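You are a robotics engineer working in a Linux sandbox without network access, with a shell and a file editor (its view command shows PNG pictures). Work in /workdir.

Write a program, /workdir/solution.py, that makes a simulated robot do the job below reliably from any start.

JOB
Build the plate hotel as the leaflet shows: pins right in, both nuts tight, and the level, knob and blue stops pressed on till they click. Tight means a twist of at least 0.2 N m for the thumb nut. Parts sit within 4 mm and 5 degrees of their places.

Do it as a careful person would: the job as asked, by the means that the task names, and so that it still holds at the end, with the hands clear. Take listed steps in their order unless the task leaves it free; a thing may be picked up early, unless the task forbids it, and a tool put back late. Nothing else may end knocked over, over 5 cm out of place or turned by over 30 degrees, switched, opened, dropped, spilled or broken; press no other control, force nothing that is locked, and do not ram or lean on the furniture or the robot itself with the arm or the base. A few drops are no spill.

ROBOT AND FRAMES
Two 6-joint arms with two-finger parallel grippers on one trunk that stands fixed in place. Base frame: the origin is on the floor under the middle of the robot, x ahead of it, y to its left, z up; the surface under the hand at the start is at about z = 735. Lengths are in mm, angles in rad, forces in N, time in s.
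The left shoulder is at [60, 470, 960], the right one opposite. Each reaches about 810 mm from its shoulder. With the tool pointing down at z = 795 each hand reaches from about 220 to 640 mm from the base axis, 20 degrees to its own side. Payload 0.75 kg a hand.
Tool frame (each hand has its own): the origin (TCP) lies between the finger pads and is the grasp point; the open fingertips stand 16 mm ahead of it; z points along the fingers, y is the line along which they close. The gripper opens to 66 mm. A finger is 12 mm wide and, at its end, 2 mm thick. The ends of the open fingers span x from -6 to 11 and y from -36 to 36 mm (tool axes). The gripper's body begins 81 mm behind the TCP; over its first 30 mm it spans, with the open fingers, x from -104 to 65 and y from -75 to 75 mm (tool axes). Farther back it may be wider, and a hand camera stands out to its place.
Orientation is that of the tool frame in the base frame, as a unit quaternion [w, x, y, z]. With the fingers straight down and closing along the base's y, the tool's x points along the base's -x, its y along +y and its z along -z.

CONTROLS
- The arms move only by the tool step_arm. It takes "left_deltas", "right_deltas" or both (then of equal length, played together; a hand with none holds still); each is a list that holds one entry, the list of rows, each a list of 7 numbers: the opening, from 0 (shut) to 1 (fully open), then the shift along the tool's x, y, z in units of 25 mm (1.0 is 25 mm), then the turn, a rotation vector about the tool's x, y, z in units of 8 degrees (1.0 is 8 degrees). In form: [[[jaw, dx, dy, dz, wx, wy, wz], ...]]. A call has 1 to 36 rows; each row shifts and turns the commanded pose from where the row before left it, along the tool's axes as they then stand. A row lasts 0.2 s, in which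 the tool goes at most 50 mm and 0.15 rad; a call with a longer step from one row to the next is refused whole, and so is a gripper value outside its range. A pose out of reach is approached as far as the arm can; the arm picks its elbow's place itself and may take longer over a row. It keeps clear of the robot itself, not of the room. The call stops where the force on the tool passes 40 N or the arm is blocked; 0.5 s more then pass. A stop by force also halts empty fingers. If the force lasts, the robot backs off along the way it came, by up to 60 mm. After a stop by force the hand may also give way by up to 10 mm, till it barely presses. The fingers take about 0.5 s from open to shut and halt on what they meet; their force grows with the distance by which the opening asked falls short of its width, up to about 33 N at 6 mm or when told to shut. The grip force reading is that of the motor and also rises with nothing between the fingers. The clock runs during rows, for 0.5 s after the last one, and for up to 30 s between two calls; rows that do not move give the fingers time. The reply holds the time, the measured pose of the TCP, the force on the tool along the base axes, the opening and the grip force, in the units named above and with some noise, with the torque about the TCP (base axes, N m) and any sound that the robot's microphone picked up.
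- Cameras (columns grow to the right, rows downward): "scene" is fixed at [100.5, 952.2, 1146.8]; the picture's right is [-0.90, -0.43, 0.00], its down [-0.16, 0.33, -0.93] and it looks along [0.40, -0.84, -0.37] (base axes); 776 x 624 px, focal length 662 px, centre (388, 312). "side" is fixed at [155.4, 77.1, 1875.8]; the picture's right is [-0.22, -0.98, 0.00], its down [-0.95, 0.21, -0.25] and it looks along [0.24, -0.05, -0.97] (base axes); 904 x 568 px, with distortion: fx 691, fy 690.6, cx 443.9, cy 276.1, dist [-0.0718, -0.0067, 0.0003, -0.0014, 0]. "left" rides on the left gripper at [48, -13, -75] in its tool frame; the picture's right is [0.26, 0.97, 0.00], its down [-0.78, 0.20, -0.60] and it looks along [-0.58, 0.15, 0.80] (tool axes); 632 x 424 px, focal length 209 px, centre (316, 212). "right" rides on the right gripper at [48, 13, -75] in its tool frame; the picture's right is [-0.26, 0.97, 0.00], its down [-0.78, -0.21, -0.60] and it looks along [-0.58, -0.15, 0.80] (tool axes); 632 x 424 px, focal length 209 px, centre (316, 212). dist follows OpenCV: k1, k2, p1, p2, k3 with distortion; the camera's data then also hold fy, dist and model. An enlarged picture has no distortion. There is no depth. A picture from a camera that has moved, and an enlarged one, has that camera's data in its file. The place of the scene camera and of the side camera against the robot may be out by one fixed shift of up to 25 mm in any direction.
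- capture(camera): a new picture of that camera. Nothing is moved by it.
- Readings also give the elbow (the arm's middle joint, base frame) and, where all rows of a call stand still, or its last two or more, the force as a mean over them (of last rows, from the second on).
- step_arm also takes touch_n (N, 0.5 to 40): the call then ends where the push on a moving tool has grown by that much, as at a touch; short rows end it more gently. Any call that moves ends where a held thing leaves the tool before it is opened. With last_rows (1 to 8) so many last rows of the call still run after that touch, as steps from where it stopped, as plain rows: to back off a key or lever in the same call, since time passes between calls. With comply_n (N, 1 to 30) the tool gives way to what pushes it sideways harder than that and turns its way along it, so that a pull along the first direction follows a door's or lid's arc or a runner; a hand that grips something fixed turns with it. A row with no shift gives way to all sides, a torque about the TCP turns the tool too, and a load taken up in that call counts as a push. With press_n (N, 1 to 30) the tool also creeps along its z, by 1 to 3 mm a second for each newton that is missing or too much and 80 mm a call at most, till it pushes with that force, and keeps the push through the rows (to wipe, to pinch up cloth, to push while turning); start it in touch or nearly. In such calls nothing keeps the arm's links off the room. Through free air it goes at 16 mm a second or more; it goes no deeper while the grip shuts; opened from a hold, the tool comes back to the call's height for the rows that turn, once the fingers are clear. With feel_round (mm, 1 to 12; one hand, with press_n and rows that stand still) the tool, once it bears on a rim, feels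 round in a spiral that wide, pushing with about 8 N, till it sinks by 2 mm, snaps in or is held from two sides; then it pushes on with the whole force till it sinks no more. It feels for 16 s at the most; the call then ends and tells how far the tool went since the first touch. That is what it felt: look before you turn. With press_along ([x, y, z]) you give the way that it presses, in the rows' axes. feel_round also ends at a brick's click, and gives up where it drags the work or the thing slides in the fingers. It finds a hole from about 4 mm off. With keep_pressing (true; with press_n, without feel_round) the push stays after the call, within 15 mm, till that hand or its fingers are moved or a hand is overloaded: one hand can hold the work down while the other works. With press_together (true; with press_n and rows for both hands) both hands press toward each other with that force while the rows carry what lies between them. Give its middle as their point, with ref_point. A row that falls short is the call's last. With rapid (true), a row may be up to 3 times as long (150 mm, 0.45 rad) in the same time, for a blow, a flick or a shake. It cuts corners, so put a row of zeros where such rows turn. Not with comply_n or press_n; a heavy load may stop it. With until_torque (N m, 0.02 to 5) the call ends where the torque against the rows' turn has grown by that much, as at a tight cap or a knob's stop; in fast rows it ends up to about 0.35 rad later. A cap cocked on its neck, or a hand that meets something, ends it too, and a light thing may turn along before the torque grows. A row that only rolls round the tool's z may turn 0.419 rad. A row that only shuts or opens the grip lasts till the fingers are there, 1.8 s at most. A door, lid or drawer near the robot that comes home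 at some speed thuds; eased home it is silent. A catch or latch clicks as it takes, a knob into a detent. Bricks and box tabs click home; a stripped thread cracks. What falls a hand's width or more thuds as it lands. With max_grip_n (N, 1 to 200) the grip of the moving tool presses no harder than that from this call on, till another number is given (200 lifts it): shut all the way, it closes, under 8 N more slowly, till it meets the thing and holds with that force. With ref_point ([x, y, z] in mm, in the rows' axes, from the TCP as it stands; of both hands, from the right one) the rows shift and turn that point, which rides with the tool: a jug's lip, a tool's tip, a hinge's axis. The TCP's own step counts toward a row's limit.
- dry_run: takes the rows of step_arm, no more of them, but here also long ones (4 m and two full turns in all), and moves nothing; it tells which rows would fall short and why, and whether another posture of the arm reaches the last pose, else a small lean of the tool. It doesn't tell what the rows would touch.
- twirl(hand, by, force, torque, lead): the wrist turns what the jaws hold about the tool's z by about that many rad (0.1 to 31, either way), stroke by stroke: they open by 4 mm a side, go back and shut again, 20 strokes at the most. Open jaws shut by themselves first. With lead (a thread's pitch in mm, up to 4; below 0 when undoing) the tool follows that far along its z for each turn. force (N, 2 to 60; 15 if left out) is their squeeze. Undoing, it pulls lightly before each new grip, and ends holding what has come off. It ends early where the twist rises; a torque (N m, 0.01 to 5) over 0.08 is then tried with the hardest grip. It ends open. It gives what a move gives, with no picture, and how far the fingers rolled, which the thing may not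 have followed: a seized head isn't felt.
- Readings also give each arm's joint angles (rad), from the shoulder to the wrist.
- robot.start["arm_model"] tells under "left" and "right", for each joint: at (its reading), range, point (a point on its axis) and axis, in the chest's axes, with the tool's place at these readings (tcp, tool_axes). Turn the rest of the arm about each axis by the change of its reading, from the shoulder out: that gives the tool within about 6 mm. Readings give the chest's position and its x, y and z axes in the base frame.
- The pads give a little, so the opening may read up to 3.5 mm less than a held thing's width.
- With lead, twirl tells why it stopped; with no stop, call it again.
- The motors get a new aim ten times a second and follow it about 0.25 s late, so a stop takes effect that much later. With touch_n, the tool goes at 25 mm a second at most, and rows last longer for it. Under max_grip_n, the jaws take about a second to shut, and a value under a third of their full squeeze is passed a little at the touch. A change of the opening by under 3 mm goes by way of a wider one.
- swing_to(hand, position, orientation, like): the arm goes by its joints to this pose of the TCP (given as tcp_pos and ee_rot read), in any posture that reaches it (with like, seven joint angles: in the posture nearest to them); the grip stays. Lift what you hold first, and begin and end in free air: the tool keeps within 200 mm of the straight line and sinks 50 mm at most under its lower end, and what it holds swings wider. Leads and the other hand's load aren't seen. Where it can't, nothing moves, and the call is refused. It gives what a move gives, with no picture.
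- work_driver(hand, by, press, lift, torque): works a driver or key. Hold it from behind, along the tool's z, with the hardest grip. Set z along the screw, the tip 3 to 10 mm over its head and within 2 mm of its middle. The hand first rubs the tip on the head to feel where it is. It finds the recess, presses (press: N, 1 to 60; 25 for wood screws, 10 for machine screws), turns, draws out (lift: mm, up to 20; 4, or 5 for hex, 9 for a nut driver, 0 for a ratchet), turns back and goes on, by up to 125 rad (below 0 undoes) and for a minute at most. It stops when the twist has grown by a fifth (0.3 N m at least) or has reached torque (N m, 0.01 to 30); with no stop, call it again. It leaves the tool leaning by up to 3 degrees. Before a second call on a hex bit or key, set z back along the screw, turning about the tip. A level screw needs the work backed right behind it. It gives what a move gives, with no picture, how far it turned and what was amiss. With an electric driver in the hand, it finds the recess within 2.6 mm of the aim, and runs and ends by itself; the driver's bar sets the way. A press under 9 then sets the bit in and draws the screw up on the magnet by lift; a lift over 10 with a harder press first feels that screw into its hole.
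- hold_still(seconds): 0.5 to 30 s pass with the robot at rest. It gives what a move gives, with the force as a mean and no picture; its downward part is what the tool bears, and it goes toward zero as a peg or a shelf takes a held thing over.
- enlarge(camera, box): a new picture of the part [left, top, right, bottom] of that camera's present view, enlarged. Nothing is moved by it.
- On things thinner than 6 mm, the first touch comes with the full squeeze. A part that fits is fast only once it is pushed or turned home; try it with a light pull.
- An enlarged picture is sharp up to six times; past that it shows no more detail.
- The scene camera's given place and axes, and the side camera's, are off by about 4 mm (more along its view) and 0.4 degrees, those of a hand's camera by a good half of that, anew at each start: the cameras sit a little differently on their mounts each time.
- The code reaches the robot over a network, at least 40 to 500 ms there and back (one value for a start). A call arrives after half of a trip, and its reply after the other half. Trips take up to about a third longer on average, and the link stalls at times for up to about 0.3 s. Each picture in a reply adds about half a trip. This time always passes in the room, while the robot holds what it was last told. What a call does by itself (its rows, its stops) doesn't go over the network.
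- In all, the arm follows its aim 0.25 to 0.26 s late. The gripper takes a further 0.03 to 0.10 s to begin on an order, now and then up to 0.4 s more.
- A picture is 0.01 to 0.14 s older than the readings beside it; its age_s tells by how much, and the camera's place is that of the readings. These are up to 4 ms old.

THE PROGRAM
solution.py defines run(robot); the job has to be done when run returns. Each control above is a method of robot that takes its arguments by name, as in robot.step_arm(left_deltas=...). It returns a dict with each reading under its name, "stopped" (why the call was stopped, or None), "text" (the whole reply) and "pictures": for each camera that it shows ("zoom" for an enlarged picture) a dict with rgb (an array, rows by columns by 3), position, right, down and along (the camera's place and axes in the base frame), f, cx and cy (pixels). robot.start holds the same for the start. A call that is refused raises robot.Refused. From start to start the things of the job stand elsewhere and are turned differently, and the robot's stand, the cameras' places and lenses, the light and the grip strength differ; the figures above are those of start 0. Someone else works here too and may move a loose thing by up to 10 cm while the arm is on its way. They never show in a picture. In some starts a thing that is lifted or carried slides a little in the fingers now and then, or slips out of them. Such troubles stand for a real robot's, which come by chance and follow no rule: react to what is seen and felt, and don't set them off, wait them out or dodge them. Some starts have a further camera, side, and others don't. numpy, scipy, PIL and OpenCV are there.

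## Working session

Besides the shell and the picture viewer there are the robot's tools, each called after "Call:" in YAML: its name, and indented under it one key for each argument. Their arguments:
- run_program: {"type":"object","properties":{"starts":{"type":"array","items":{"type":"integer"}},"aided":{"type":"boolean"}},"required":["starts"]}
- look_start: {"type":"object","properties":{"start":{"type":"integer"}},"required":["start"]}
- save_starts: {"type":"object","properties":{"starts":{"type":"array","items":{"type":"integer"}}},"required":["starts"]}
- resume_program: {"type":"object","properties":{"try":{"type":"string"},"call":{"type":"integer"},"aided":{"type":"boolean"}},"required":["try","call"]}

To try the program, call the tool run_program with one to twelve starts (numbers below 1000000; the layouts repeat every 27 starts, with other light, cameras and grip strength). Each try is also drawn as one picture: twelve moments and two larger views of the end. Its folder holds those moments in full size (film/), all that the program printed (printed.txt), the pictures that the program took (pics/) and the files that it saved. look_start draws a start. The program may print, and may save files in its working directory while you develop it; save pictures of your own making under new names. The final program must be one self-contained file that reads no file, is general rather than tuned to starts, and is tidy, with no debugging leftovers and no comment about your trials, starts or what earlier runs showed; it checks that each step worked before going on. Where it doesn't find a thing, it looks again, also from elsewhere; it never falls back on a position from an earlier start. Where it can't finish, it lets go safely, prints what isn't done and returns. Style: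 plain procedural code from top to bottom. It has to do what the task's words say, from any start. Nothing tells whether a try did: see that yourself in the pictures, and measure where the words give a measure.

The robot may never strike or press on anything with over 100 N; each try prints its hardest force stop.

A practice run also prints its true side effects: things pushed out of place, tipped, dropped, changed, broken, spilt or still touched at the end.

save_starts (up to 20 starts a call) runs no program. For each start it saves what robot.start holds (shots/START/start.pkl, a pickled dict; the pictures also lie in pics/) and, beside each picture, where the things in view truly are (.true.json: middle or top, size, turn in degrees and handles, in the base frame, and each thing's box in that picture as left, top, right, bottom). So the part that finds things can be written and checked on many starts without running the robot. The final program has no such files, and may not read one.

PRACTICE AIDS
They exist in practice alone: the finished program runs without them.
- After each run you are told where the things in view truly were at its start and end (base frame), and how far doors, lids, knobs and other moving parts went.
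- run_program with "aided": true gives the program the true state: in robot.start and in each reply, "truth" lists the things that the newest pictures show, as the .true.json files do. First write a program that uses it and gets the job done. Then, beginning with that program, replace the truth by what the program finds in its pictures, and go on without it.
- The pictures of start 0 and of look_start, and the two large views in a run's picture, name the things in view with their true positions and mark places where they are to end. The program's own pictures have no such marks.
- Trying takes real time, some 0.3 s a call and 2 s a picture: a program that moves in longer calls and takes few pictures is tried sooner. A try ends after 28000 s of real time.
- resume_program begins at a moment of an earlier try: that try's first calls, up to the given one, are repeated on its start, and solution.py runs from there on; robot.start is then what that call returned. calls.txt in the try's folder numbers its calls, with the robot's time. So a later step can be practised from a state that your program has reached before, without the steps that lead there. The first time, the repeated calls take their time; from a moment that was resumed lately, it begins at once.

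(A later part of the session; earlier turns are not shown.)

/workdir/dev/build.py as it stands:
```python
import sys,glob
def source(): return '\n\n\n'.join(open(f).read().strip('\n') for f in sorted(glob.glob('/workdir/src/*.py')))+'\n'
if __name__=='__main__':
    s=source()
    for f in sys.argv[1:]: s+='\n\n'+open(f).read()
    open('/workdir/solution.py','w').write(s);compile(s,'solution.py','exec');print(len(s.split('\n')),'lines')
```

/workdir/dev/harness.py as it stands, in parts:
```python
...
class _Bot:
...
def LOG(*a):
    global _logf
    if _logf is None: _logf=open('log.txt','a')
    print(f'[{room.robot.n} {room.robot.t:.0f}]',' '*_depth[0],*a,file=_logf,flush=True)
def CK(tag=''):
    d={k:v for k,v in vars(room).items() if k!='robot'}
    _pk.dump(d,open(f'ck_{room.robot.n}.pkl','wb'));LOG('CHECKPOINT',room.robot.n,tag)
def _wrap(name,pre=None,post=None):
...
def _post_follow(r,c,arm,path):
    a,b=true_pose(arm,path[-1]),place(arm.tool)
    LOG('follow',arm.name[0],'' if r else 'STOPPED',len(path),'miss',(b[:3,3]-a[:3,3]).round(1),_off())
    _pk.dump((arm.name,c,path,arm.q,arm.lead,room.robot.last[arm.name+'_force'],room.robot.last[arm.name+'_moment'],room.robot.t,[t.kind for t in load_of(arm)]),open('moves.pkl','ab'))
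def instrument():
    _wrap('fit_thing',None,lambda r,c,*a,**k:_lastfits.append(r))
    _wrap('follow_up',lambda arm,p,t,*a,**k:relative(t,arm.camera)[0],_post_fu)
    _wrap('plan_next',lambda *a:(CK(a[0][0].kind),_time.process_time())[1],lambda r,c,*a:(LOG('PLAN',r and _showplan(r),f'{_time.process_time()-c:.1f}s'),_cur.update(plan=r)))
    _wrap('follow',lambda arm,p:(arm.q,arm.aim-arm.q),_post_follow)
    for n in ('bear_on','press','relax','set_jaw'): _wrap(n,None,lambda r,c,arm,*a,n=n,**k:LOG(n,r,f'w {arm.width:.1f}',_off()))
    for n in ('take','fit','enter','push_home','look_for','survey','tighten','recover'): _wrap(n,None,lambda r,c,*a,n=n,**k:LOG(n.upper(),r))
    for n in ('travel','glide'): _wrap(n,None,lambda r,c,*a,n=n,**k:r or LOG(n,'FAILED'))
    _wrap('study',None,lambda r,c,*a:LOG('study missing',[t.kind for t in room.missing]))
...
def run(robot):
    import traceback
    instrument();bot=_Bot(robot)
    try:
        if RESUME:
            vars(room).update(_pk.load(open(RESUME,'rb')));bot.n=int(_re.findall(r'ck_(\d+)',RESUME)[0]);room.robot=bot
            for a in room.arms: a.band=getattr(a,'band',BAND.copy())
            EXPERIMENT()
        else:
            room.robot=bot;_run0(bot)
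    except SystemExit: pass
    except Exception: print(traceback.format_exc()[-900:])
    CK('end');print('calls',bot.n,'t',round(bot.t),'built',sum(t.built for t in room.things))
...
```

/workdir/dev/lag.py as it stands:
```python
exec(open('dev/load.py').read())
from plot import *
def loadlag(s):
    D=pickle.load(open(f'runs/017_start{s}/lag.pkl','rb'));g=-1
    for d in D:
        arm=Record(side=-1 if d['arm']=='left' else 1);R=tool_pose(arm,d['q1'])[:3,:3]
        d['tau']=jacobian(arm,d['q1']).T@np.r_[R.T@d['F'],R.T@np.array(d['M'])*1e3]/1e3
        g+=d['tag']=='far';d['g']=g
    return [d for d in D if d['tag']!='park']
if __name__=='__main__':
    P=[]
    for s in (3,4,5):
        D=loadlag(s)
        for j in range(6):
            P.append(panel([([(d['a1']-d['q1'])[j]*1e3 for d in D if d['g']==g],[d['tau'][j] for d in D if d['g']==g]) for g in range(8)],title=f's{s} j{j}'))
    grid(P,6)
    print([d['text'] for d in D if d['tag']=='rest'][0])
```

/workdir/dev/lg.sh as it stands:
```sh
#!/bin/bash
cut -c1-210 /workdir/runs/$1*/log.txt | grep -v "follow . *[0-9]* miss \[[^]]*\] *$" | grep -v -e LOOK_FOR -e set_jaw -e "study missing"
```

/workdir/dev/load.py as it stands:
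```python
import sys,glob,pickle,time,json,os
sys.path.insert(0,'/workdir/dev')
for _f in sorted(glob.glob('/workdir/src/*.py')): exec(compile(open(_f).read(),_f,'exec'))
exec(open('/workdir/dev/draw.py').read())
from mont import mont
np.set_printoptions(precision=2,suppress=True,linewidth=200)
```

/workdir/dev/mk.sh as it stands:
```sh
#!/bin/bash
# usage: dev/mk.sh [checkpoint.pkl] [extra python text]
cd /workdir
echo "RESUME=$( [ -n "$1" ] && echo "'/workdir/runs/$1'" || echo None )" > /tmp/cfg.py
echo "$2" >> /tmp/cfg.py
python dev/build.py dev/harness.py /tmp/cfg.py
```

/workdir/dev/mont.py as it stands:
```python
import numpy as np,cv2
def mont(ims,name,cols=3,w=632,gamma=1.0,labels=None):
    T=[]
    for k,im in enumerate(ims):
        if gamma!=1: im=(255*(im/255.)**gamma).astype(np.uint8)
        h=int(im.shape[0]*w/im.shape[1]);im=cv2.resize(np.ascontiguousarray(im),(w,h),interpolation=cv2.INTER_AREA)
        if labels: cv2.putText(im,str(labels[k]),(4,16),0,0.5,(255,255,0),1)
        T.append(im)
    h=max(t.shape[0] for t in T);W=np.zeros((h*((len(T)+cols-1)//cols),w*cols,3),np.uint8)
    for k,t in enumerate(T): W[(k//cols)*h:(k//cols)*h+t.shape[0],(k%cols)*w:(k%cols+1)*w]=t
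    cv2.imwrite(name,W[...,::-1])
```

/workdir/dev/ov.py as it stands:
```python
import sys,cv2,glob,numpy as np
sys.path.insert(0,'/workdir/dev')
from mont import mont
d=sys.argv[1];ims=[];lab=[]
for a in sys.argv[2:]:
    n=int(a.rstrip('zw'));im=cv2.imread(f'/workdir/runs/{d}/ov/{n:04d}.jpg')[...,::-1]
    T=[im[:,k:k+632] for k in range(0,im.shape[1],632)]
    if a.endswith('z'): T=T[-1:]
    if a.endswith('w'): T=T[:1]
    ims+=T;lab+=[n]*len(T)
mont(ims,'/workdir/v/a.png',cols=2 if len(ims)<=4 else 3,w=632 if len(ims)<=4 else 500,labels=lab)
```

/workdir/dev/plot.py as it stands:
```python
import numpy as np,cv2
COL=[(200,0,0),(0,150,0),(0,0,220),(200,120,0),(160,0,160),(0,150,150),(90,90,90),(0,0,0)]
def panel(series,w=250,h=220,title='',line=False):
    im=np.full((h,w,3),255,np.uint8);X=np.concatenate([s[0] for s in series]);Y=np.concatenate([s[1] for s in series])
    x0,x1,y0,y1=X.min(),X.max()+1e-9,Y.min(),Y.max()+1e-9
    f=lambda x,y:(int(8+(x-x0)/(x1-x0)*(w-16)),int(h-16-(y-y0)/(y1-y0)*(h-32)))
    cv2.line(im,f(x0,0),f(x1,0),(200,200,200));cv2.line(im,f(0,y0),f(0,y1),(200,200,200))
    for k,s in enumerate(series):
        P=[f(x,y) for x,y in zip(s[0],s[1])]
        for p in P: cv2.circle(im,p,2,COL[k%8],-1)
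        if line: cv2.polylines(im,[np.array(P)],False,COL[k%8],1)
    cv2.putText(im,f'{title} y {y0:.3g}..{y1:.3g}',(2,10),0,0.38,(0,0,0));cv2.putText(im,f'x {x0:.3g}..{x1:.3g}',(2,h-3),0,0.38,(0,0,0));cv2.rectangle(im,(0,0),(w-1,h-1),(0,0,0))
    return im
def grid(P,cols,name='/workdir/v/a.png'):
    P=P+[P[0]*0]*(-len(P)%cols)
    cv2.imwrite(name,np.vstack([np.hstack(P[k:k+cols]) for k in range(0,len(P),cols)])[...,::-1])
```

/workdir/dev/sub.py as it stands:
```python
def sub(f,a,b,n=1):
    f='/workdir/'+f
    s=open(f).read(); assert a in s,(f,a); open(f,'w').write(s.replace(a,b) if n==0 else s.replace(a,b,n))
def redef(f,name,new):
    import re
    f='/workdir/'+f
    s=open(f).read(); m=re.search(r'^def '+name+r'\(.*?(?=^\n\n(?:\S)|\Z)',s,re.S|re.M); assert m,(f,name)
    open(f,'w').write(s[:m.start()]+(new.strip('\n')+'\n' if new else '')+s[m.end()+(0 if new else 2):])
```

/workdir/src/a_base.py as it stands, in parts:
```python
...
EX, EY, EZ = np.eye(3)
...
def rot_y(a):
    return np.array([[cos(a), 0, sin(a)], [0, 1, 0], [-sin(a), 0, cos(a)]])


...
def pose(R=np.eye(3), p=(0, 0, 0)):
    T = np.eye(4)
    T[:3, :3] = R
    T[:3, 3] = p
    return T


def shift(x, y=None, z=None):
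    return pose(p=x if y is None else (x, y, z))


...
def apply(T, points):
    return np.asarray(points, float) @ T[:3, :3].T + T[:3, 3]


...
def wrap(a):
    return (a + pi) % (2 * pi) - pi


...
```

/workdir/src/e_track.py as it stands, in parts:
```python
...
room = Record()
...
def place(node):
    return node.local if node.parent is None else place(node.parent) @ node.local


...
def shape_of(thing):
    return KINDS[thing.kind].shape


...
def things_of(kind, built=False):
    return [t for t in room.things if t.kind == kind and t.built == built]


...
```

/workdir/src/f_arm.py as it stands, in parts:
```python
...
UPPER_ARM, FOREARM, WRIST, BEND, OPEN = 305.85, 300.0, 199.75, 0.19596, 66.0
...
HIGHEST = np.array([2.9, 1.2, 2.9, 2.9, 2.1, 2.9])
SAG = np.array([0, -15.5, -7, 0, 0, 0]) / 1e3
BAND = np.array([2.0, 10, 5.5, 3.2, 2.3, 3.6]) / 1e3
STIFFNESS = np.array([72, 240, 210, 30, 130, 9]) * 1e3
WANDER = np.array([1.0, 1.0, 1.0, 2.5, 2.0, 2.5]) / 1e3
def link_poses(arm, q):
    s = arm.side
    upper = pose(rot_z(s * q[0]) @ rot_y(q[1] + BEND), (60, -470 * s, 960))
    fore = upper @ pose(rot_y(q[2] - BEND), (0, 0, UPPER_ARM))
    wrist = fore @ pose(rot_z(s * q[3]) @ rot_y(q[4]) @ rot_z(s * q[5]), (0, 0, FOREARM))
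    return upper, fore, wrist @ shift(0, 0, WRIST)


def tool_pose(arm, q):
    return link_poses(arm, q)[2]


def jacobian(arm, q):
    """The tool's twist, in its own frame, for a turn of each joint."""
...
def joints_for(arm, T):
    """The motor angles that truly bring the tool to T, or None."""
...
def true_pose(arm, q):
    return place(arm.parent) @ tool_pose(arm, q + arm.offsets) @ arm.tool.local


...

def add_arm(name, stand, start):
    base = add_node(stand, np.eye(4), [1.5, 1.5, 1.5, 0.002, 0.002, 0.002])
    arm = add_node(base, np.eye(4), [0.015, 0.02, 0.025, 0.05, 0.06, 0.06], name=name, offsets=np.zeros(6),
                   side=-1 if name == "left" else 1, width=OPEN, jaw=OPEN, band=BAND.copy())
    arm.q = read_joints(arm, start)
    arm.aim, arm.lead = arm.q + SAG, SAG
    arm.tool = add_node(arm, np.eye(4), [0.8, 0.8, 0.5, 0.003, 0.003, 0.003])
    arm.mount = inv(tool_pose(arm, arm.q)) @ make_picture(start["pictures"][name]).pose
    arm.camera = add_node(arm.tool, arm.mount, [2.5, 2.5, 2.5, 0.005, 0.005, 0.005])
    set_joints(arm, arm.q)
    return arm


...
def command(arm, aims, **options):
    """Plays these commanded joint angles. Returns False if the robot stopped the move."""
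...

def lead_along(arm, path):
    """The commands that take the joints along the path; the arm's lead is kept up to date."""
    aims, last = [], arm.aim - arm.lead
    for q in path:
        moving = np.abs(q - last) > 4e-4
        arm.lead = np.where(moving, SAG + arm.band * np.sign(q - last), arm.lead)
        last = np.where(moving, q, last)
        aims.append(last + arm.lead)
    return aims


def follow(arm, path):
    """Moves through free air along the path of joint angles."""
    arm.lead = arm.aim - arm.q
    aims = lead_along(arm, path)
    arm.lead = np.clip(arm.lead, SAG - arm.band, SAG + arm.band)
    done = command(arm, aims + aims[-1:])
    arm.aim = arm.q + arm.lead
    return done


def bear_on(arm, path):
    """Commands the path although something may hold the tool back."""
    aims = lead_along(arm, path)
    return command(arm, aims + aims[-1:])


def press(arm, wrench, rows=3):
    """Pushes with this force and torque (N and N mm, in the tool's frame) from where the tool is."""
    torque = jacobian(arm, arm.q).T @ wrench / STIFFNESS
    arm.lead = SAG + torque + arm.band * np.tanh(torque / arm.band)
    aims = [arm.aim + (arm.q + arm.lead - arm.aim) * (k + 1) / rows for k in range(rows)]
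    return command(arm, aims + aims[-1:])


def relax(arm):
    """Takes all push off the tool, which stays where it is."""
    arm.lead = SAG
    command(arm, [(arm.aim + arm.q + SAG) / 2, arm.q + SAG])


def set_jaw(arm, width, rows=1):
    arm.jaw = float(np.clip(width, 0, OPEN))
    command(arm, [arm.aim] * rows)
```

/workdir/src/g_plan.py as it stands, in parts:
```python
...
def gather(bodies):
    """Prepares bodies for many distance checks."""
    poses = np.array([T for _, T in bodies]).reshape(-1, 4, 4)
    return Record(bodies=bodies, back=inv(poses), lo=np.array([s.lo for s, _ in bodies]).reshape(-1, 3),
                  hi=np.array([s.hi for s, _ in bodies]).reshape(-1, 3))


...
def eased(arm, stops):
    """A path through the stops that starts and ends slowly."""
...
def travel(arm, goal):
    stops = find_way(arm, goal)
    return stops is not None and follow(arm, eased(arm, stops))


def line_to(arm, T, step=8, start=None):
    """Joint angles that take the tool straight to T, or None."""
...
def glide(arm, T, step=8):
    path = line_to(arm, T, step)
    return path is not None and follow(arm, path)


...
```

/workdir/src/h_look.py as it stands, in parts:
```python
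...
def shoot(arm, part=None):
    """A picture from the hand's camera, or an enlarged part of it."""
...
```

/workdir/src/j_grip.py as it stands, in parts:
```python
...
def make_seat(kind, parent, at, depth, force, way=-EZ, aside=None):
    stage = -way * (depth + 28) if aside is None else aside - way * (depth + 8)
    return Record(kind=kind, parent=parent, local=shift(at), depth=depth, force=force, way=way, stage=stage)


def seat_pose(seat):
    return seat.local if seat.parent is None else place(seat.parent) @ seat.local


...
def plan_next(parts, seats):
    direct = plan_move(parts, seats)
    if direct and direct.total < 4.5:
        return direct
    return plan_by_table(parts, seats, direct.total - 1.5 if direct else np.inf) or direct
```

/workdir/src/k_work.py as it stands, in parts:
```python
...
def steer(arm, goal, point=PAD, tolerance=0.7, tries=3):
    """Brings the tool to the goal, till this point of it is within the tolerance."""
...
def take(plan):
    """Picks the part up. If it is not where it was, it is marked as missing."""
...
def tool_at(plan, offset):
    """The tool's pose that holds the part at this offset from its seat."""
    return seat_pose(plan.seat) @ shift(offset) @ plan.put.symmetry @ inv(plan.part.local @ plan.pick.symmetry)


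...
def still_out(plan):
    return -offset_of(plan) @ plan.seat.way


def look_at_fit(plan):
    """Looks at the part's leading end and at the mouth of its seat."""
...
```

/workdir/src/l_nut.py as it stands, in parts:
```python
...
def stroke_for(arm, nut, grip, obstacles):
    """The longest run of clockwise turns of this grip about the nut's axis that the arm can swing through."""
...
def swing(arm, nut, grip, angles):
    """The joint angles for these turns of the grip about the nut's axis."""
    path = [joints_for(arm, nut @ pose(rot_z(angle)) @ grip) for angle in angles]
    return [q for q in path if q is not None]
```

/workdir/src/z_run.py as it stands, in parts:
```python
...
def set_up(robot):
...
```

View /workdir/v/a.png

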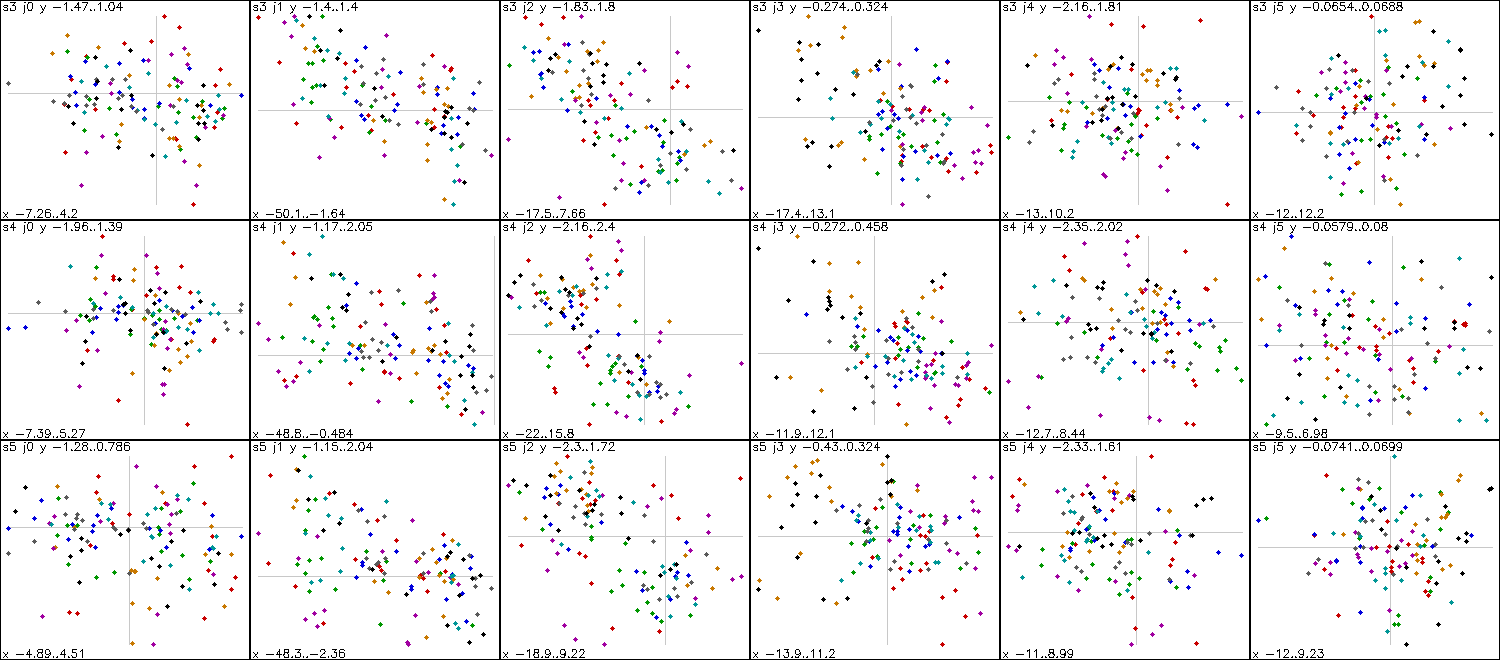

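```bash
cd /workdir; cat > /tmp/l2.py <<'EOF'
exec(open('dev/lag.py').read().split("if __name__")[0])
D=loadlag(3)
for g in (0,1,6):
    print('g',g)
    for d in D:
        if d['g']==g: print(d['tag'].ljust(7),((d['a1']-d['a0'])*1e3).round().astype(int) if d['tag']!='far' else d['q1'],'dq',((d['q1']-d['q0'])*1e3).round(1) if d['tag']!='far' else '','lead',((d['a1']-d['q1'])*1e3).round(1),np.array(d['F']),np.array(d['M']))
EOF
python /tmp/l2.py | sed 's/  */ /g'
```

```text
g 0
far [ 0.6 0.86 0.71 0.49 1.4 -1.19] dq lead [ -3.4 -10.3 -13.9 11.2 -2.7 -8. ] [-6.3 -4.9 -0.6] [-0.05 0.01 0.03]
near30 [ 4 5 -2 -4 7 8] dq [ 0.4 4.8 -0.6 0.3 -1.9 -2. ] lead [ -0.2 -10. -15.7 7.2 6.1 1.9] [-7.5 -5.4 -0.8] [ 0.05 -0.1 -0.04]
near12 [-12 -1 -16 -7 9 -5] dq [-12.3 3.4 -20.2 -0.2 14.7 -3. ] lead [ 0.4 -14. -11.6 0.2 0.5 -0.3] [-7.5 -4.3 -1.2] [ 0.09 -0.07 -0.13]
near20 [11 29 28 5 -4 3] dq [10. 26.9 21.6 -2.2 -2.8 1. ] lead [ 1.1 -11.6 -5.3 7.3 -0.7 1.3] [-3.4 -1.2 0.4] [ 0. -0.02 0.01]
near22 [ -7 14 5 -12 13 -1] dq [-1.6 16.1 6.4 -8.8 9.2 2. ] lead [ -4.5 -13.6 -6.7 4.2 3.2 -1.9] [1.2 0.7 0. ] [-0.02 0.1 0.04]
rest [0 0 0 0 0 0] dq [-0.1 -0.1 1.4 0.1 -0.7 0. ] lead [ -4.4 -13.6 -8.1 4.1 3.8 -1.9] [2.4 0.4 0.4] [-0.03 0.12 0.03]
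near13 [ 11 -18 -16 24 -2 -7] dq [ 3.3 -1.5 -17.6 22.7 2.1 -7. ] lead [ 3.1 -30.1 -6. 5. 0.1 -1.9] [ 0.2 1. -1.1] [ 0.03 -0.04 -0.03]
near30 [ 1 8 2 -13 -10 -11] dq [ 1.5 0.2 -5.1 -10.6 -3.2 -5. ] lead [ 2.9 -22. 0.7 2.3 -6.7 -7.8] [-1.7 -1.5 0. ] [0. 0.15 0.06]
near23 [ -7 -10 13 16 6 23] dq [-1.4 1.1 17.2 10.6 -3.3 10. ] lead [ -3. -32.8 -3.2 7.2 2.8 5.2] [ 4.6 3.9 -0.1] [-0.02 0.01 0. ]
near22 [ 10 5 -8 16 -13 12] dq [ 5.6 -0.2 -3.3 10.2 -10.3 16. ] lead [ 1. -27.3 -8.2 13.1 0.2 1.5] [ 3.7 2. -0.1] [-0.08 0.05 0.08]
rest [0 0 0 0 0 0] dq [ 0.1 -0.8 1.2 0.2 -0.5 0. ] lead [ 1. -26.5 -9.4 12.9 0.8 1.5] [2.8 1.2 0.4] [-0.08 0.06 0.06]
near22 [ 1 -20 21 1 17 -20] dq [ 0.4 -3.9 18.5 6.8 9.2 -12. ] lead [ 1.8 -42.2 -7.2 7.5 8.8 -6.2] [ 8.8 5.3 -0.8] [ 0.02 -0.11 -0.06]
near22 [-10 -19 -2 -26 -19 -1] dq [ -6.9 -15. -9.3 -16.8 -6.7 -5. ] lead [ -1.6 -45.7 0.2 -1.4 -3.1 -1.8] [-1. 0.6 -1.3] [ 0.05 -0.08 -0.01]
near11 [ -5 -31 -23 0 17 13] dq [ -2. -26.1 -24.5 -6.9 22.5 15. ] lead [ -4.2 -50.1 1.8 5.3 -8.6 -3.4] [ 1. 1.5 -2.6] [ 0.08 -0.11 -0.06]
near21 [ 7 19 12 -4 -6 -15] dq [ -0.5 0.5 23. -0.2 -14.3 -15. ] lead [ 3. -32.1 -8.9 1.4 -0.1 -3.1] [ 1.1 0.5 -1.3] [ 0.05 -0.01 -0.01]
rest [0 0 0 0 0 0] dq [ 0.1 -0.4 -0.2 0.1 -0.1 0. ] lead [ 2.9 -31.7 -8.7 1.3 -0. -3.1] [ 0.8 -0.2 -0.7] [ 0.06 -0.03 -0.03]
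g 1
far [0.7 0.54 1.4 0.1 0.81 0.2 ] dq lead [ 2. -38.8 0.6 1. -7.6 1. ] [ 5.6 3.5 -1.2] [-0.01 0.11 0.02]
near23 [-1 10 -6 19 -6 5] dq [-0.3 -0.3 0.8 13.9 -6.4 9. ] lead [ 1.1 -28.4 -6. 6.4 -6.8 -3.3] [ 0.9 0.1 -0.6] [-0.09 0.03 0.05]
near20 [ -9 -13 -16 -18 -7 14] dq [ -6.4 -4.8 -4.8 -9.8 -12.6 8. ] lead [ -2. -36.8 -17.4 -1.8 -1.1 2.3] [ 0.8 -0.6 -2.4] [-0.03 0.03 0.01]
near11 [ 14 -31 26 -13 3 -19] dq [ 11.4 -31.3 9.5 -16.2 5.5 -15. ] lead [ 1. -36.6 -0.8 1.6 -3.6 -1.3] [ 3.2 3. -1.8] [-0.01 -0.11 0.02]
near13 [ -4 -16 -6 15 -17 17] dq [ 0.2 -12.8 -0.5 11.1 -12.7 17. ] lead [ -3.4 -39.5 -6.4 5.6 -7.4 -1.3] [ 2.5 3.3 -1.3] [-0.07 0.08 0.03]
rest [0 0 0 0 0 0] dq [-0.1 -0.6 -0.2 -0. 0. 0. ] lead [ -3.3 -39. -6.2 5.6 -7.4 -1.3] [ 3.1 2.6 -0.2] [-0.11 0.09 -0.01]
near12 [ -2 14 -1 -11 20 6] dq [ -0.7 -1. 0.5 -10.9 10.7 9. ] lead [ -4.3 -23.6 -7.8 5.7 1.8 -3.9] [0.6 1.9 0.1] [ 0.03 -0.03 -0.02]
near22 [ -6 -15 -16 -3 0 0] dq [ -6.8 -1.2 -13. 0. 7.5 -2. ] lead [ -3.5 -37.8 -10.6 2.6 -5.2 -1.4] [ 1.3 0. -1.9] [ 0.1 -0.05 -0.01]
near13 [ 6 -13 11 -10 -9 -26] dq [ 0.2 -10. -1. -6.9 -1. -21. ] lead [ 1.8 -40.6 0.9 -0.2 -13. -6. ] [ 4.2 2.9 -0.9] [-0.02 0.08 0.01]
near12 [ 12 -13 3 1 17 -18] dq [ 10.1 -15.3 4.7 4. 3.9 -24. ] lead [ 3.3 -38.8 -0.9 -2.9 -0.2 -0.4] [ 5.1 4.1 -1.6] [ 0.02 -0.1 -0.01]
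rest [0 0 0 0 0 0] dq [ 0.1 -0.8 0.5 0. 0.6 0. ] lead [ 3.2 -38. -1.4 -2.9 -0.8 -0.4] [ 4.6 3.4 -1. ] [ 0.05 -0.09 -0.03]
near13 [ 2 40 17 17 -19 24] dq [ 4.3 10.4 16.1 6.8 -11.1 21. ] lead [ 0.9 -8.2 -0.7 6.9 -8.9 3.1] [-0.5 0. 1.2] [-0.12 0.07 0.02]
near11 [-5 -7 -3 20 22 -1] dq [-1.8 0.4 0.4 27.8 13.1 1. ] lead [ -2.3 -15.1 -3.9 -1.3 -0.4 1.2] [1. 0.5 0.1] [ 0.05 -0.1 -0.02]
near30 [ 2 -20 12 12 15 17] dq [-0.1 0.2 7.4 5. 17.2 16. ] lead [ 0.1 -35.1 0.7 6. -2.1 2.3] [ 2.9 2.2 -0.2] [ 0.03 -0.13 0.02]
near21 [ 9 8 18 -5 -11 11] dq [ 6.7 -0. 22.8 1.9 -12.2 9. ] lead [ 2.3 -27. -4.4 -0.5 -1. 4.5] [3.8 3.3 0.4] [-0.06 0.09 -0.01]
rest [0 0 0 0 0 0] dq [ 1.1 -0.3 0.4 -1.7 -0.3 3. ] lead [ 1.2 -26.7 -4.8 1.2 -0.7 1.5] [ 2.5 0.6 -0.4] [ 0.05 -0.05 -0.04]
g 6
far [ 0.3 0.22 2.01 -0. 0.9 0. ] dq lead [ -3.4 -21. -6. 0.2 4. -2. ] [ 4.2 -1.2 -0.7] [-0.02 -0.02 0. ]
near11 [ 2 -26 -24 11 19 -17] dq [ -0. -18. -21.6 5. 26.8 -9. ] lead [ -1.8 -28.7 -8.5 6.6 -3.9 -10.1] [ 0.4 0. -2.1] [ 0.02 -0.11 0.02]
near20 [-1 23 29 -3 -7 -3] dq [ 0.3 -2.7 20.3 0.2 -7.7 -9. ] lead [-3.4 -2.9 -0.1 3.3 -3.6 -4.6] [ 1.5 -0.1 1.3] [-0.02 0.02 0.03]
near30 [-10 -25 7 -7 10 18] dq [-6.3 -2.4 5. -6.7 8.8 16. ] lead [ -7.3 -25.8 1.7 2.6 -2.8 -2.2] [ 3.7 -1.6 -1.4] [-0.01 0.02 0.03]
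near31 [ 14 1 11 -3 -21 -2] dq [ 8.5 -1.4 13.5 -2.8 -21.6 2. ] lead [ -1.5 -23.6 -1.2 2.5 -1.7 -6.6] [ 3.7 -1.7 -1.2] [ 0.01 0.16 -0.01]
rest [0 0 0 0 0 0] dq [ 0.1 -0.8 1.2 0.1 -1. 0. ] lead [ -1.6 -22.8 -2.4 2.4 -0.7 -6.6] [ 4.3 -1.3 -0.5] [0.02 0.11 0. ]
near32 [ -2 18 -10 14 -3 -5] dq [ 0.8 -0.1 -3.1 11.5 0.6 -4. ] lead [-4.5 -4.3 -9.5 4.6 -4.4 -7.5] [-3. 1.4 -0.4] [-0.01 -0.05 -0.02]
near22 [ 0 8 7 -14 -5 8] dq [-1.9 8.9 -0.3 -4.9 -5.2 -1. ] lead [-2.2 -5.4 -2.4 -4.4 -4.2 1.6] [-0.7 -0.4 0.2] [-0.04 0.02 0.02]
near31 [ -8 1 -7 6 -10 -1] dq [-5.3 2.2 -0.6 -0.1 -9.5 3. ] lead [-5. -6.2 -8.9 1.6 -4.4 -2.7] [-1.5 0.8 0.8] [ 0.09 0.13 -0.02]
near33 [ 13 -9 -17 10 -4 10] dq [ 8.8 0.9 -16.8 4.9 -0.4 12. ] lead [ -1. -15.9 -9.4 6.9 -8.4 -4.9] [-1.2 1. -0.4] [0.1 0.07 0.02]
rest [0 0 0 0 0 0] dq [ 0.2 -0.1 -0.7 0.1 -0.4 0. ] lead [ -1.2 -15.8 -8.8 6.8 -8. -4.9] [-1.6 1.1 -1.1] [ 0.07 0.07 -0.03]
near31 [ 3 -8 -12 -19 25 13] dq [ 0.9 0.6 -7.7 -9.6 12.5 9. ] lead [ 0.9 -24.2 -12.8 -2.9 4. -0.6] [-0.6 0.6 -2.1] [-0.07 -0.08 0.02]
near33 [ -9 -13 -8 5 12 -11] dq [ -3.8 -12.1 -11.3 0.1 16.4 -4. ] lead [ -4.2 -25.6 -9.6 2. -0.5 -7.4] [ 0.9 -0.2 -1.9] [-0.07 -0.06 0. ]
near31 [ 6 37 11 16 15 16] dq [ 1.7 19.4 -0.6 12.9 17.9 4. ] lead [ 0.3 -7.7 2.1 4.8 -3.3 4.5] [0.5 1.3 1.2] [-0.01 -0.07 -0.03]
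near23 [-12 -22 21 5 -9 7] dq [-9.1 -0.4 16.8 8.9 -1.3 10. ] lead [ -3. -29. 6.5 1.4 -10.9 1.1] [ 4.6 -0.9 -1.3] [ 0.08 0.06 -0.05]
rest [0 0 0 0 0 0] dq [-0.1 -0.6 1. -0. -0.4 0. ] lead [ -2.9 -28.3 5.5 1.4 -10.5 1.1] [ 3.2 -1.5 -1.9] [ 0.02 0.06 -0.02]
```

```bash
cd /workdir; cat > /tmp/l3.py <<'EOF'
exec(open('dev/lag.py').read().split("if __name__")[0])
P=[];ALL=[]
def grav(arm,q):
    up,fo,to=link_poses(arm,q);R=to[:3,:3];J=jacobian(arm,q)
    out=np.zeros(6)
    pts=[(apply(up,(0,0,150)),1.0,2),(apply(fo,(0,0,130)),1.0,4),(apply(to,(0,0,-130)),1.2,6)]
    for p,m,n in pts:
        f=R.T@(-EZ*m*9.81);r=apply(inv(to),p)
        out[:n]+=(J.T@np.r_[f,np.cross(r,f)])[:n]/1e3
    return out
for s in (3,4,5):
    D=loadlag(s)
    for d in D:
        d['arm_']=Record(side=-1 if d['arm']=='left' else 1);d['G']=grav(d['arm_'],d['q1']);d['s']=s
    ALL+=D
if __name__=='__main__':
  for j in range(6):
    for s in (3,4,5):
        E=[d for d in ALL if d['s']==s and d['tag'].startswith('near') and abs((d['q1']-d['q0'])[j])>0.004]
        y=np.array([(d['a1']-d['q1'])[j]*1e3 for d in E]);sg=np.array([np.sign((d['q1']-d['q0'])[j]) for d in E]);G=np.array([d['G'][j] for d in E]);L=np.array([d['arm']=='left' for d in E])
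        A=np.c_[L,~L,G,sg*L,sg*~L,sg*(abs(G)-abs(G).mean())]
        c=np.linalg.lstsq(A,y,rcond=None)[0];print(j,s,len(y),c,'G',abs(G).mean().round(2),'res',(y-A@c).std().round(1))
EOF
python /tmp/l3.py
```

```text
0 3 44 [-1.2  -0.26  0.    2.08  1.62  0.  ] G 0.0 res 1.5
0 4 40 [-0.11 -0.18  0.    2.07  1.52  0.  ] G 0.0 res 1.5
0 5 41 [-0.48  0.1   0.    1.56  1.93  0.  ] G 0.0 res 1.5
1 3 40 [-1.38 -3.24 -2.17 14.11 14.32  1.  ] G 10.14 res 2.5
1 4 38 [-1.63 -3.99 -1.92 14.88 13.85  0.99] G 10.13 res 2.6
1 5 42 [ 2.86  0.17 -2.48 13.29 13.58  0.32] G 10.19 res 2.6
2 3 66 [-4.6  -4.95 -0.06  3.99  3.34 -4.15] G 4.62 res 4.5
2 4 60 [-7.36 -9.96  0.41  4.94  4.64 -4.16] G 4.61 res 6.2
2 5 60 [-6.61 -8.23  0.38  3.88  5.64 -3.48] G 4.6 res 4.9
3 3 72 [ -0.64   1.32 -15.24   3.16   1.97   2.99] G 0.24 res 3.4
3 4 70 [  1.83   2.8  -10.61   2.18   3.1    1.75] G 0.25 res 3.0
3 5 65 [  0.22   0.09 -15.     2.27   2.09   1.47] G 0.26 res 3.4
4 3 68 [-2.2  -1.41 -2.42  1.64  2.76 -1.69] G 0.13 res 3.7
4 4 73 [-3.34  0.62  1.48  0.78  1.99 -3.29] G 0.12 res 4.0
4 5 67 [-3.23 -1.05 -4.12  0.31  1.75 -1.7 ] G 0.12 res 3.7
5 3 71 [-0.2  -0.91 -0.   -0.22  0.93 -0.  ] G 0.0 res 4.1
5 4 73 [-1.01 -2.65 -0.    0.6  -0.38 -0.  ] G 0.0 res 4.0
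5 5 68 [ 0.42  1.1   0.   -0.05 -0.43 -0.  ] G 0.0 res 3.6
```

```bash
cd /workdir; cat > /tmp/x.py <<'EOF'
def run(robot):
    room.robot=_Bot(robot);set_up(room.robot);arm=room.arms[1];arm.jaw=0
    def go(aims,tag,**o):
        a0=arm.aim.copy();q0=arm.q.copy();ok=command(arm,aims,**o);r=room.robot.last
        print(tag.ljust(6),'' if ok else 'STOP','z',round(tool_pose(arm,arm.q)[2,3],1),'cmdz',round(tool_pose(arm,arm.aim)[2,3],1),'lead',((arm.aim-arm.q)*1e3).round().astype(int)[1:],r['right_force'])
    def mv(dz,tag,dx=0,hold=1,**o):
        T=shift(dx,0,dz)@true_pose(arm,arm.aim);p=line_to(arm,T,5,true_pose(arm,arm.aim));go(p+p[-1:]*hold,tag,**o)
    T=pose(rot_y(pi),(405,-400,735+60));p=eased(arm,[arm.aim,joints_for(arm,shift(0,0,60)@T),joints_for(arm,T)])
    T=pose(rot_y(pi),(420,-90,735+14+16+30));p=eased(arm,[arm.aim,joints_for(arm,shift(0,0,90)@T),joints_for(arm,T)]);go(p+p[-1:],'far')
    mv(20,'up');mv(-20,'down')
    for d in (32,40,50):
        mv(-d,f'dn{d}');mv(0,'rest');shoot(arm);mv(0,'rest');mv(1,'up1');mv(d-1,'up');mv(20,'up');mv(-20,'down')
EOF
dev/mk.sh "" "$(cat /tmp/x.py)"
```

```text
1797 lines
```

Call:
run_program:
  starts: [3]

```text
start 3: the program ran to its end; ended at 41 s after 27 calls; force stops 1, the hardest at 43 N; side effects: none; picture: runs/018_start3/film.png
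truly, at the start (base frame, mm): hotel foot middle [455.0, -30.0, 762.0], turned -90.0 degrees; slotted upright middle [485.0, 281.0, 747.0], turned 6.0 degrees; locking pin middle [278.0, 101.0, 743.0], turned -68.0 degrees; plate nest middle [334.0, 262.0, 755.0], turned -82.0 degrees; plate nest middle [365.0, 478.0, 755.0], turned 88.0 degrees; slotted upright middle [478.0, -333.0, 747.0], turned 178.0 degrees; locking pin middle [270.0, -159.0, 743.0], turned -100.0 degrees; plate nest middle [324.0, -268.0, 755.0], turned -100.0 degrees; plate nest middle [344.0, -476.0, 755.0], turned -36.0 degrees; tie bar middle [272.0, -45.0, 746.0], turned -109.0 degrees; target post middle [743.0, -216.0, 764.0], turned -5.0 degrees; camera target middle [568.0, -467.0, 771.0], turned -13.0 degrees; thumb nut middle [621.0, 176.0, 744.0], turned -64.0 degrees; plate stop middle [574.0, 201.0, 744.0], turned -4.0 degrees; plate stop middle [565.0, 267.0, 744.0], turned -21.0 degrees; thumb nut middle [590.0, -247.0, 744.0], turned 53.0 degrees
truly, at the end (base frame, mm): hotel foot middle [455.0, -30.0, 762.0], turned -90.0 degrees; slotted upright middle [485.0, 281.0, 747.0], turned 6.0 degrees; locking pin middle [278.0, 101.0, 743.0], turned -68.0 degrees; plate nest middle [334.0, 262.0, 755.0], turned -82.0 degrees; plate nest middle [365.0, 478.0, 755.0], turned 88.0 degrees; slotted upright middle [478.0, -333.0, 747.0], turned 178.0 degrees; locking pin middle [270.0, -159.0, 743.0], turned -100.0 degrees; plate nest middle [324.0, -268.0, 755.0], turned -100.0 degrees; plate nest middle [344.0, -476.0, 755.0], turned -36.0 degrees; tie bar middle [272.0, -45.0, 746.0], turned -109.0 degrees; target post middle [743.0, -216.0, 764.0], turned -5.0 degrees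; camera target middle [568.0, -467.0, 771.0], turned -13.0 degrees; thumb nut middle [621.0, 176.0, 744.0], turned -64.0 degrees; plate stop middle [574.0, 201.0, 744.0], turned -4.0 degrees; plate stop middle [565.0, 267.0, 744.0], turned -21.0 degrees; thumb nut middle [590.0, -247.0, 744.0], turned 53.0 degrees
far     z 788.1 cmdz 795.0 lead [-11  -5   0   1   4] [1.1, 0.7, 0.2]
up      z 790.2 cmdz 815.0 lead [-41 -13   0   5   2] [0.3, 0.4, -1.8]
down    z 789.2 cmdz 795.0 lead [-10  -3   0   0   2] [0.0, 0.7, 0.8]
dn32    z 763.4 cmdz 763.0 lead [  2  -3   0 -13   0] [-3.3, -5.2, 14.0]
rest    z 763.4 cmdz 763.0 lead [  2  -3   0 -13   0] [-4.7, -5.1, 16.0]
rest    z 763.4 cmdz 763.0 lead [  2  -3   0 -13   0] [-4.5, -6.1, 16.1]
up1     z 763.4 cmdz 764.0 lead [  0  -3   0 -11   0] [-3.2, -4.0, 16.2]
up      z 771.1 cmdz 795.0 lead [-41 -11   0   8   0] [2.6, 2.6, -2.6]
up      z 789.8 cmdz 815.0 lead [-42 -14   0   6   0] [1.0, 0.9, -2.7]
down    z 789.4 cmdz 795.0 lead [-10  -2   0  -2   0] [0.4, 0.3, 1.8]
dn40    z 763.6 cmdz 755.0 lead [ 17  -1   0 -25  -1] [-8.6, -9.2, 24.5]
rest    z 763.5 cmdz 755.0 lead [ 17  -1   0 -24  -1] [-7.4, -8.1, 24.9]
rest    z 763.5 cmdz 755.0 lead [ 17  -1   0 -24  -1] [-8.5, -8.6, 24.4]
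up1     z 763.6 cmdz 756.0 lead [ 15   0   0 -22  -1] [-9.2, -10.0, 22.6]
up      z 772.4 cmdz 795.0 lead [-40  -7  -2   3  -1] [1.5, 1.6, -2.7]
up      z 790.7 cmdz 815.0 lead [-39 -15  -2   6  -1] [0.4, 0.4, -3.2]
down    z 789.4 cmdz 795.0 lead [-9 -3 -2 -3 -1] [0.1, -0.3, 1.0]
dn50   STOP z 763.7 cmdz 773.7 lead [-15  -7   0   0   0] [-2.5, -2.4, -0.4]
rest    z 763.7 cmdz 773.7 lead [-16  -7   0   0   0] [-2.1, -2.5, 0.3]
rest    z 763.8 cmdz 773.7 lead [-16  -6   0  -1   0] [-2.4, -2.2, -0.3]
up1     z 763.8 cmdz 774.7 lead [-18  -6   0   0   0] [-1.5, -1.6, -0.3]
up      z 800.1 cmdz 823.7 lead [-41  -9   0   1   0] [1.4, 0.3, -2.8]
up      z 820.3 cmdz 843.7 lead [-38 -12   0   2   0] [0.6, 0.6, -2.4]
down    z 819.3 cmdz 823.7 lead [-10   3   0  -8   0] [0.3, 1.1, 1.7]
```

```bash
cd /workdir; python - <<'EOF'
exec(open('/workdir/dev/sub.py').read())
f='src/f_arm.py'
sub(f,'''SAG = np.array([0, -15.5, -7, 0, 0, 0]) / 1e3
BAND = np.array([2.0, 10, 5.5, 3.2, 2.3, 3.6]) / 1e3
''','')
sub(f,'''def add_arm(name''','''def sag_and_band(q):
    """By how much the command has to lead the joints to bear the arm's weight, and to overcome friction."""
    load = 8.1 * sin(q[1] + BEND) + 4.8 * sin(q[1] + q[2])
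    return np.array([[0, -2.3 * load, -7.5, 0, 0, 0], [1.9, 4 + abs(load), 5, 3, 2, 2.5]]) / 1e3


def add_arm(name''')
sub(f,'''width=OPEN, jaw=OPEN, band=BAND.copy())''','''width=OPEN, jaw=OPEN)''')
sub(f,'''    arm.aim, arm.lead = arm.q + SAG, SAG
    arm.tool =''','''    stand_easy(arm)
    arm.tool =''')
sub(f,'''def add_arm(name''','''def stand_easy(arm):
    """Takes it that the command just bears the arm where it is."""
    arm.goal, arm.strain, arm.aim = arm.q, np.zeros(6), arm.q + sag_and_band(arm.q)[0]


def add_arm(name''')
sub(f,'''            arm.aim, arm.lead = arm.q + SAG, SAG
            return False''','''            stand_easy(arm)
            return False''')
redef(f,'lead_along','''
def bear_on(arm, path, **options):
    """Commands the path of joint angles, even if something holds the tool back."""
    aims = []
    for q in path:
        moving = np.abs(q - arm.goal) > 4e-4
        arm.goal, arm.strain = np.where(moving, q, arm.goal), np.where(moving, np.sign(q - arm.goal), arm.strain)
        sag, band = sag_and_band(arm.goal)
        aims.append(arm.goal + sag + band * arm.strain)
    return command(arm, aims + aims[-1:], **options)
''')
redef(f,'follow','''
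def follow(arm, path):
    """Moves through free air along the path of joint angles."""
    sag, band = sag_and_band(arm.q)
    arm.goal, arm.strain = arm.q, np.clip((arm.aim - arm.q - sag) / band, -1, 1)
    done = bear_on(arm, path)
    sag, band = sag_and_band(arm.q)
    arm.goal, arm.aim = arm.q, arm.q + sag + band * arm.strain
    return done
''')
s=open('/workdir/'+f).read()
a=s.index('def bear_on(arm, path):');b=s.index('def set_jaw')
s=s[:a]+'''def press(arm, wrench, rows=3):
    """Pushes with this force and torque (N and N mm, in the tool's frame) from where the tool is."""
    spring = jacobian(arm, arm.q).T @ wrench / STIFFNESS
    sag, band = sag_and_band(arm.q)
    arm.goal, arm.strain = arm.q + spring, np.tanh(spring / band)
    aims = [arm.aim + (arm.goal + sag + band * arm.strain - arm.aim) * (k + 1) / rows for k in range(rows)]
    return command(arm, aims + aims[-1:])


def relax(arm):
    """Takes all push off the tool, which stays where it is."""
    press(arm, np.zeros(6), 1)


'''+s[b:]
open('/workdir/'+f,'w').write(s)
sub('dev/harness.py',"for a in room.arms: a.band=getattr(a,'band',BAND.copy())","""for a in room.arms:
                if not hasattr(a,'goal'):
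                    sg,bd=sag_and_band(a.q);a.strain=np.clip((a.lead-np.array([0, -15.5, -7, 0, 0, 0]) / 1e3)/a.band,-1,1);a.goal=a.q;a.aim=a.q+sg+bd*a.strain""")
sub('dev/harness.py',"arm.q,arm.lead,room","arm.q,arm.strain,room")
sub('dev/harness.py',"('bear_on','press','relax','set_jaw'): _wrap(n,None,lambda r,c,arm,*a,n=n,**k:LOG(","('bear_on','press','relax','set_jaw'): _wrap(n,None,lambda r,c,arm,*a,n=n,**k:_sys._getframe(2).f_code.co_name in('follow','relax') or LOG(")
EOF
cat > /tmp/x.py <<'EOF'
def EXPERIMENT():
    seats=[make_seat("nut", u, (0, 0, 195.2), 13, 5) for u in things_of('upright',True)]
    plan=plan_next(things_of('nut'),seats);arm,seat,nut=plan.arm,plan.seat,plan.part
    take(plan);travel(arm,joints_for(arm, tool_at(plan, seat.stage)));look_at_fit(plan)
    glide(arm,tool_at(plan,EZ*21));look_at_fit(plan)
    steer(arm,tool_at(plan,EZ*16),nut.local[:3,3],0.8,2);CK('hover')
    bear_on(arm,line_to(arm,tool_at(plan,EZ*7),2.5));look_at_fit(plan)
    grip=inv(nut.local@plan.pick.symmetry)
    obs=gather([(shape_of(t),place(t)) for t in room.things if t is not nut])
    T=seat_pose(seat)@shift(0,0,still_out(plan))@plan.put.symmetry
    angles=[wrap(a) for a in stroke_for(arm,T,grip,obs)][1:-1];LOG(np.degrees(angles))
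    bear_on(arm,swing(arm,shift(0,0,-5)@T,grip,[a for a in angles if a<0]))
    look_at_fit(plan);CK('stroke');room.x=(plan,angles)
EOF
dev/mk.sh 015_start3/ck_226.pkl "$(cat /tmp/x.py)"
```

```text
1803 lines
```

Call:
resume_program:
  try: "015_start3"
  call: 226

```text
start 3: the program ran to its end; ended at 352 s after 24 calls; force stops 0; side effects: ph nut1 is still touched; picture: runs/019_start3/film.png
truly, at the start (base frame, mm): hotel foot middle [455.0, -30.0, 762.0], turned -90.0 degrees; slotted upright middle [485.0, 281.0, 747.0], turned 6.0 degrees; locking pin middle [278.0, 101.0, 743.0], turned -68.0 degrees; plate nest middle [334.0, 262.0, 755.0], turned -82.0 degrees; plate nest middle [365.0, 478.0, 755.0], turned 88.0 degrees; slotted upright middle [478.0, -333.0, 747.0], turned 178.0 degrees; locking pin middle [270.0, -159.0, 743.0], turned -100.0 degrees; plate nest middle [324.0, -268.0, 755.0], turned -100.0 degrees; plate nest middle [344.0, -476.0, 755.0], turned -36.0 degrees; tie bar middle [272.0, -45.0, 746.0], turned -109.0 degrees; target post middle [743.0, -216.0, 764.0], turned -5.0 degrees; camera target middle [568.0, -467.0, 771.0], turned -13.0 degrees; thumb nut middle [621.0, 176.0, 744.0], turned -64.0 degrees; plate stop middle [574.0, 201.0, 744.0], turned -4.0 degrees; plate stop middle [565.0, 267.0, 744.0], turned -21.0 degrees; thumb nut middle [590.0, -247.0, 744.0], turned 53.0 degrees
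truly, at the end (base frame, mm): hotel foot middle [455.0, -30.0, 762.0], turned -90.0 degrees; slotted upright middle [525.0, 30.0, 853.0], turned -90.0 degrees; locking pin middle [515.0, 30.0, 768.0], turned -89.0 degrees; plate nest middle [334.0, 262.0, 755.0], turned -82.0 degrees; plate nest middle [365.0, 478.0, 755.0], turned 88.0 degrees; slotted upright middle [526.0, -90.0, 853.0], turned -90.0 degrees; locking pin middle [514.0, -90.0, 768.0], turned -89.0 degrees; plate nest middle [324.0, -268.0, 755.0], turned -100.0 degrees; plate nest middle [344.0, -476.0, 755.0], turned -36.0 degrees; tie bar middle [530.0, -31.0, 945.0], turned 91.0 degrees; target post middle [743.0, -216.0, 764.0], turned -5.0 degrees; camera target middle [568.0, -467.0, 771.0], turned -13.0 degrees; thumb nut middle [621.0, 176.0, 744.0], turned -64.0 degrees; plate stop middle [574.0, 201.0, 744.0], turned -4.0 degrees; plate stop middle [565.0, 267.0, 744.0], turned -21.0 degrees; thumb nut middle [532.0, -90.0, 959.0], turned -52.0 degrees
calls 250 t 352 built 5
```

```bash
cd /workdir; dev/lg.sh 019; ls runs/019*/ov; python dev/ov.py 019_start3 $(ls runs/019*/ov | tail -4 | sed 's/.jpg/z/')
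```

```text
[226 0]  CHECKPOINT 226 nut
[226 0]  PLAN nut@[ 597. -255.] right -> [541. -96. 945.] | pick lean 37 az 75 cam low c 0.3+0.0 | put lean 37 az 89 cam low c 0.7+0.5 | total 2.3 0.7s
[229 331]   see nut True moved [-0.6 -0.3  0.5] 5.4 n 79 0.80/55/3 0.82/54/1 0.82/55/1
[236 338]   see nut True moved [-0.   0.2  0.4] 0.3 n 63 0.78/45/1 0.81/45/0 0.81/45/0
[236 338]  TAKE True
[237 342]   follow r  12 miss [ 1.  -1.8  3.9] off [ 1.7  1.  45.2] rot [ 0.1  0.2 -0.2] w 25.0 F [-3. -3. -1.] Mz 0.02
[239 342]  see nut True moved [ 0.   0.1 -0. ] 0.2 n 63 0.89/51/1 0.87/51/0 0.87/51/0
[239 342]  see upright True moved [-0.  -1.1  1.6] 1.4 n 25 0.84/17/0 0.73/20/1 0.92/21/1
[240 343]   follow r  3 miss [-0.3  0.2 -1. ] off [-0.1 -0.5 20. ] rot [-0.3 -0.2  0.2] w 25.0 F [8. 4. 1.] Mz 0.09
[242 343]  see nut True moved [ 0.  0. -0.] 0.1 n 63 0.84/49/0 0.86/50/0 0.87/49/0
[242 343]  see upright True moved [-0.5  0.5 -0.6] 0.7 n 83 0.84/74/1 0.84/74/1 0.85/74/1
[243 345]   follow r  1 miss [ 0.4  0.6 -0. ] off [-0.7  0.5 16. ] rot [0.3 0.3 0. ] w 25.0 F [-1. -1.  1.] Mz 0.03
[244 346]   follow r  1 miss [ 0.1 -1.  -0. ] off [ 1.   0.1 16. ] rot [-0.1 -0.2 -0.3] w 25.0 F [-7. -3. -1.] Mz -0.05
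[244 346]  CHECKPOINT 244 hover
[245 347]  bear_on True w 25.0 off [-0.5  2.5 12.2] rot [ 0.4  0.6 -0.2] w 25.0 F [2. 0. 8.] Mz 0.09
[247 347]  see nut True moved [-0. -0.  0.] 0.1 n 63 0.86/49/0 0.87/49/0 0.89/49/0
[247 347]  see upright True moved [ 0.8  0.5 -0.3] 0.3 n 78 0.74/69/9 0.72/71/1 0.76/67/1
[247 347]  [   7.5    0.    -7.5  -15.   -22.5  -30.   -37.5  -45.   -52.5  -60.   -67.5  -75.   -82.5  -90.   -97.5 -105.  -112.5]
[248 352]  bear_on True w 25.0 off [-0.5  0.7  6.2] rot [  -1.    -0.4 -112.3] w 25.0 F [-4. -7. -3.] Mz 0.13
[250 352]  see nut True moved [-0.1  0.  -0.1] 0.1 n 63 0.89/50/2 0.87/50/0 0.90/50/0
[250 352]  see upright True moved [ 0.6 -0.4 -0.8] 0.5 n 122 0.91/114/2 0.91/114/1 0.90/114/1
[250 352]  CHECKPOINT 250 stroke
[250 352]  CHECKPOINT 250 end
0229.jpg
0236.jpg
0239.jpg
0242.jpg
0247.jpg
0250.jpg
```

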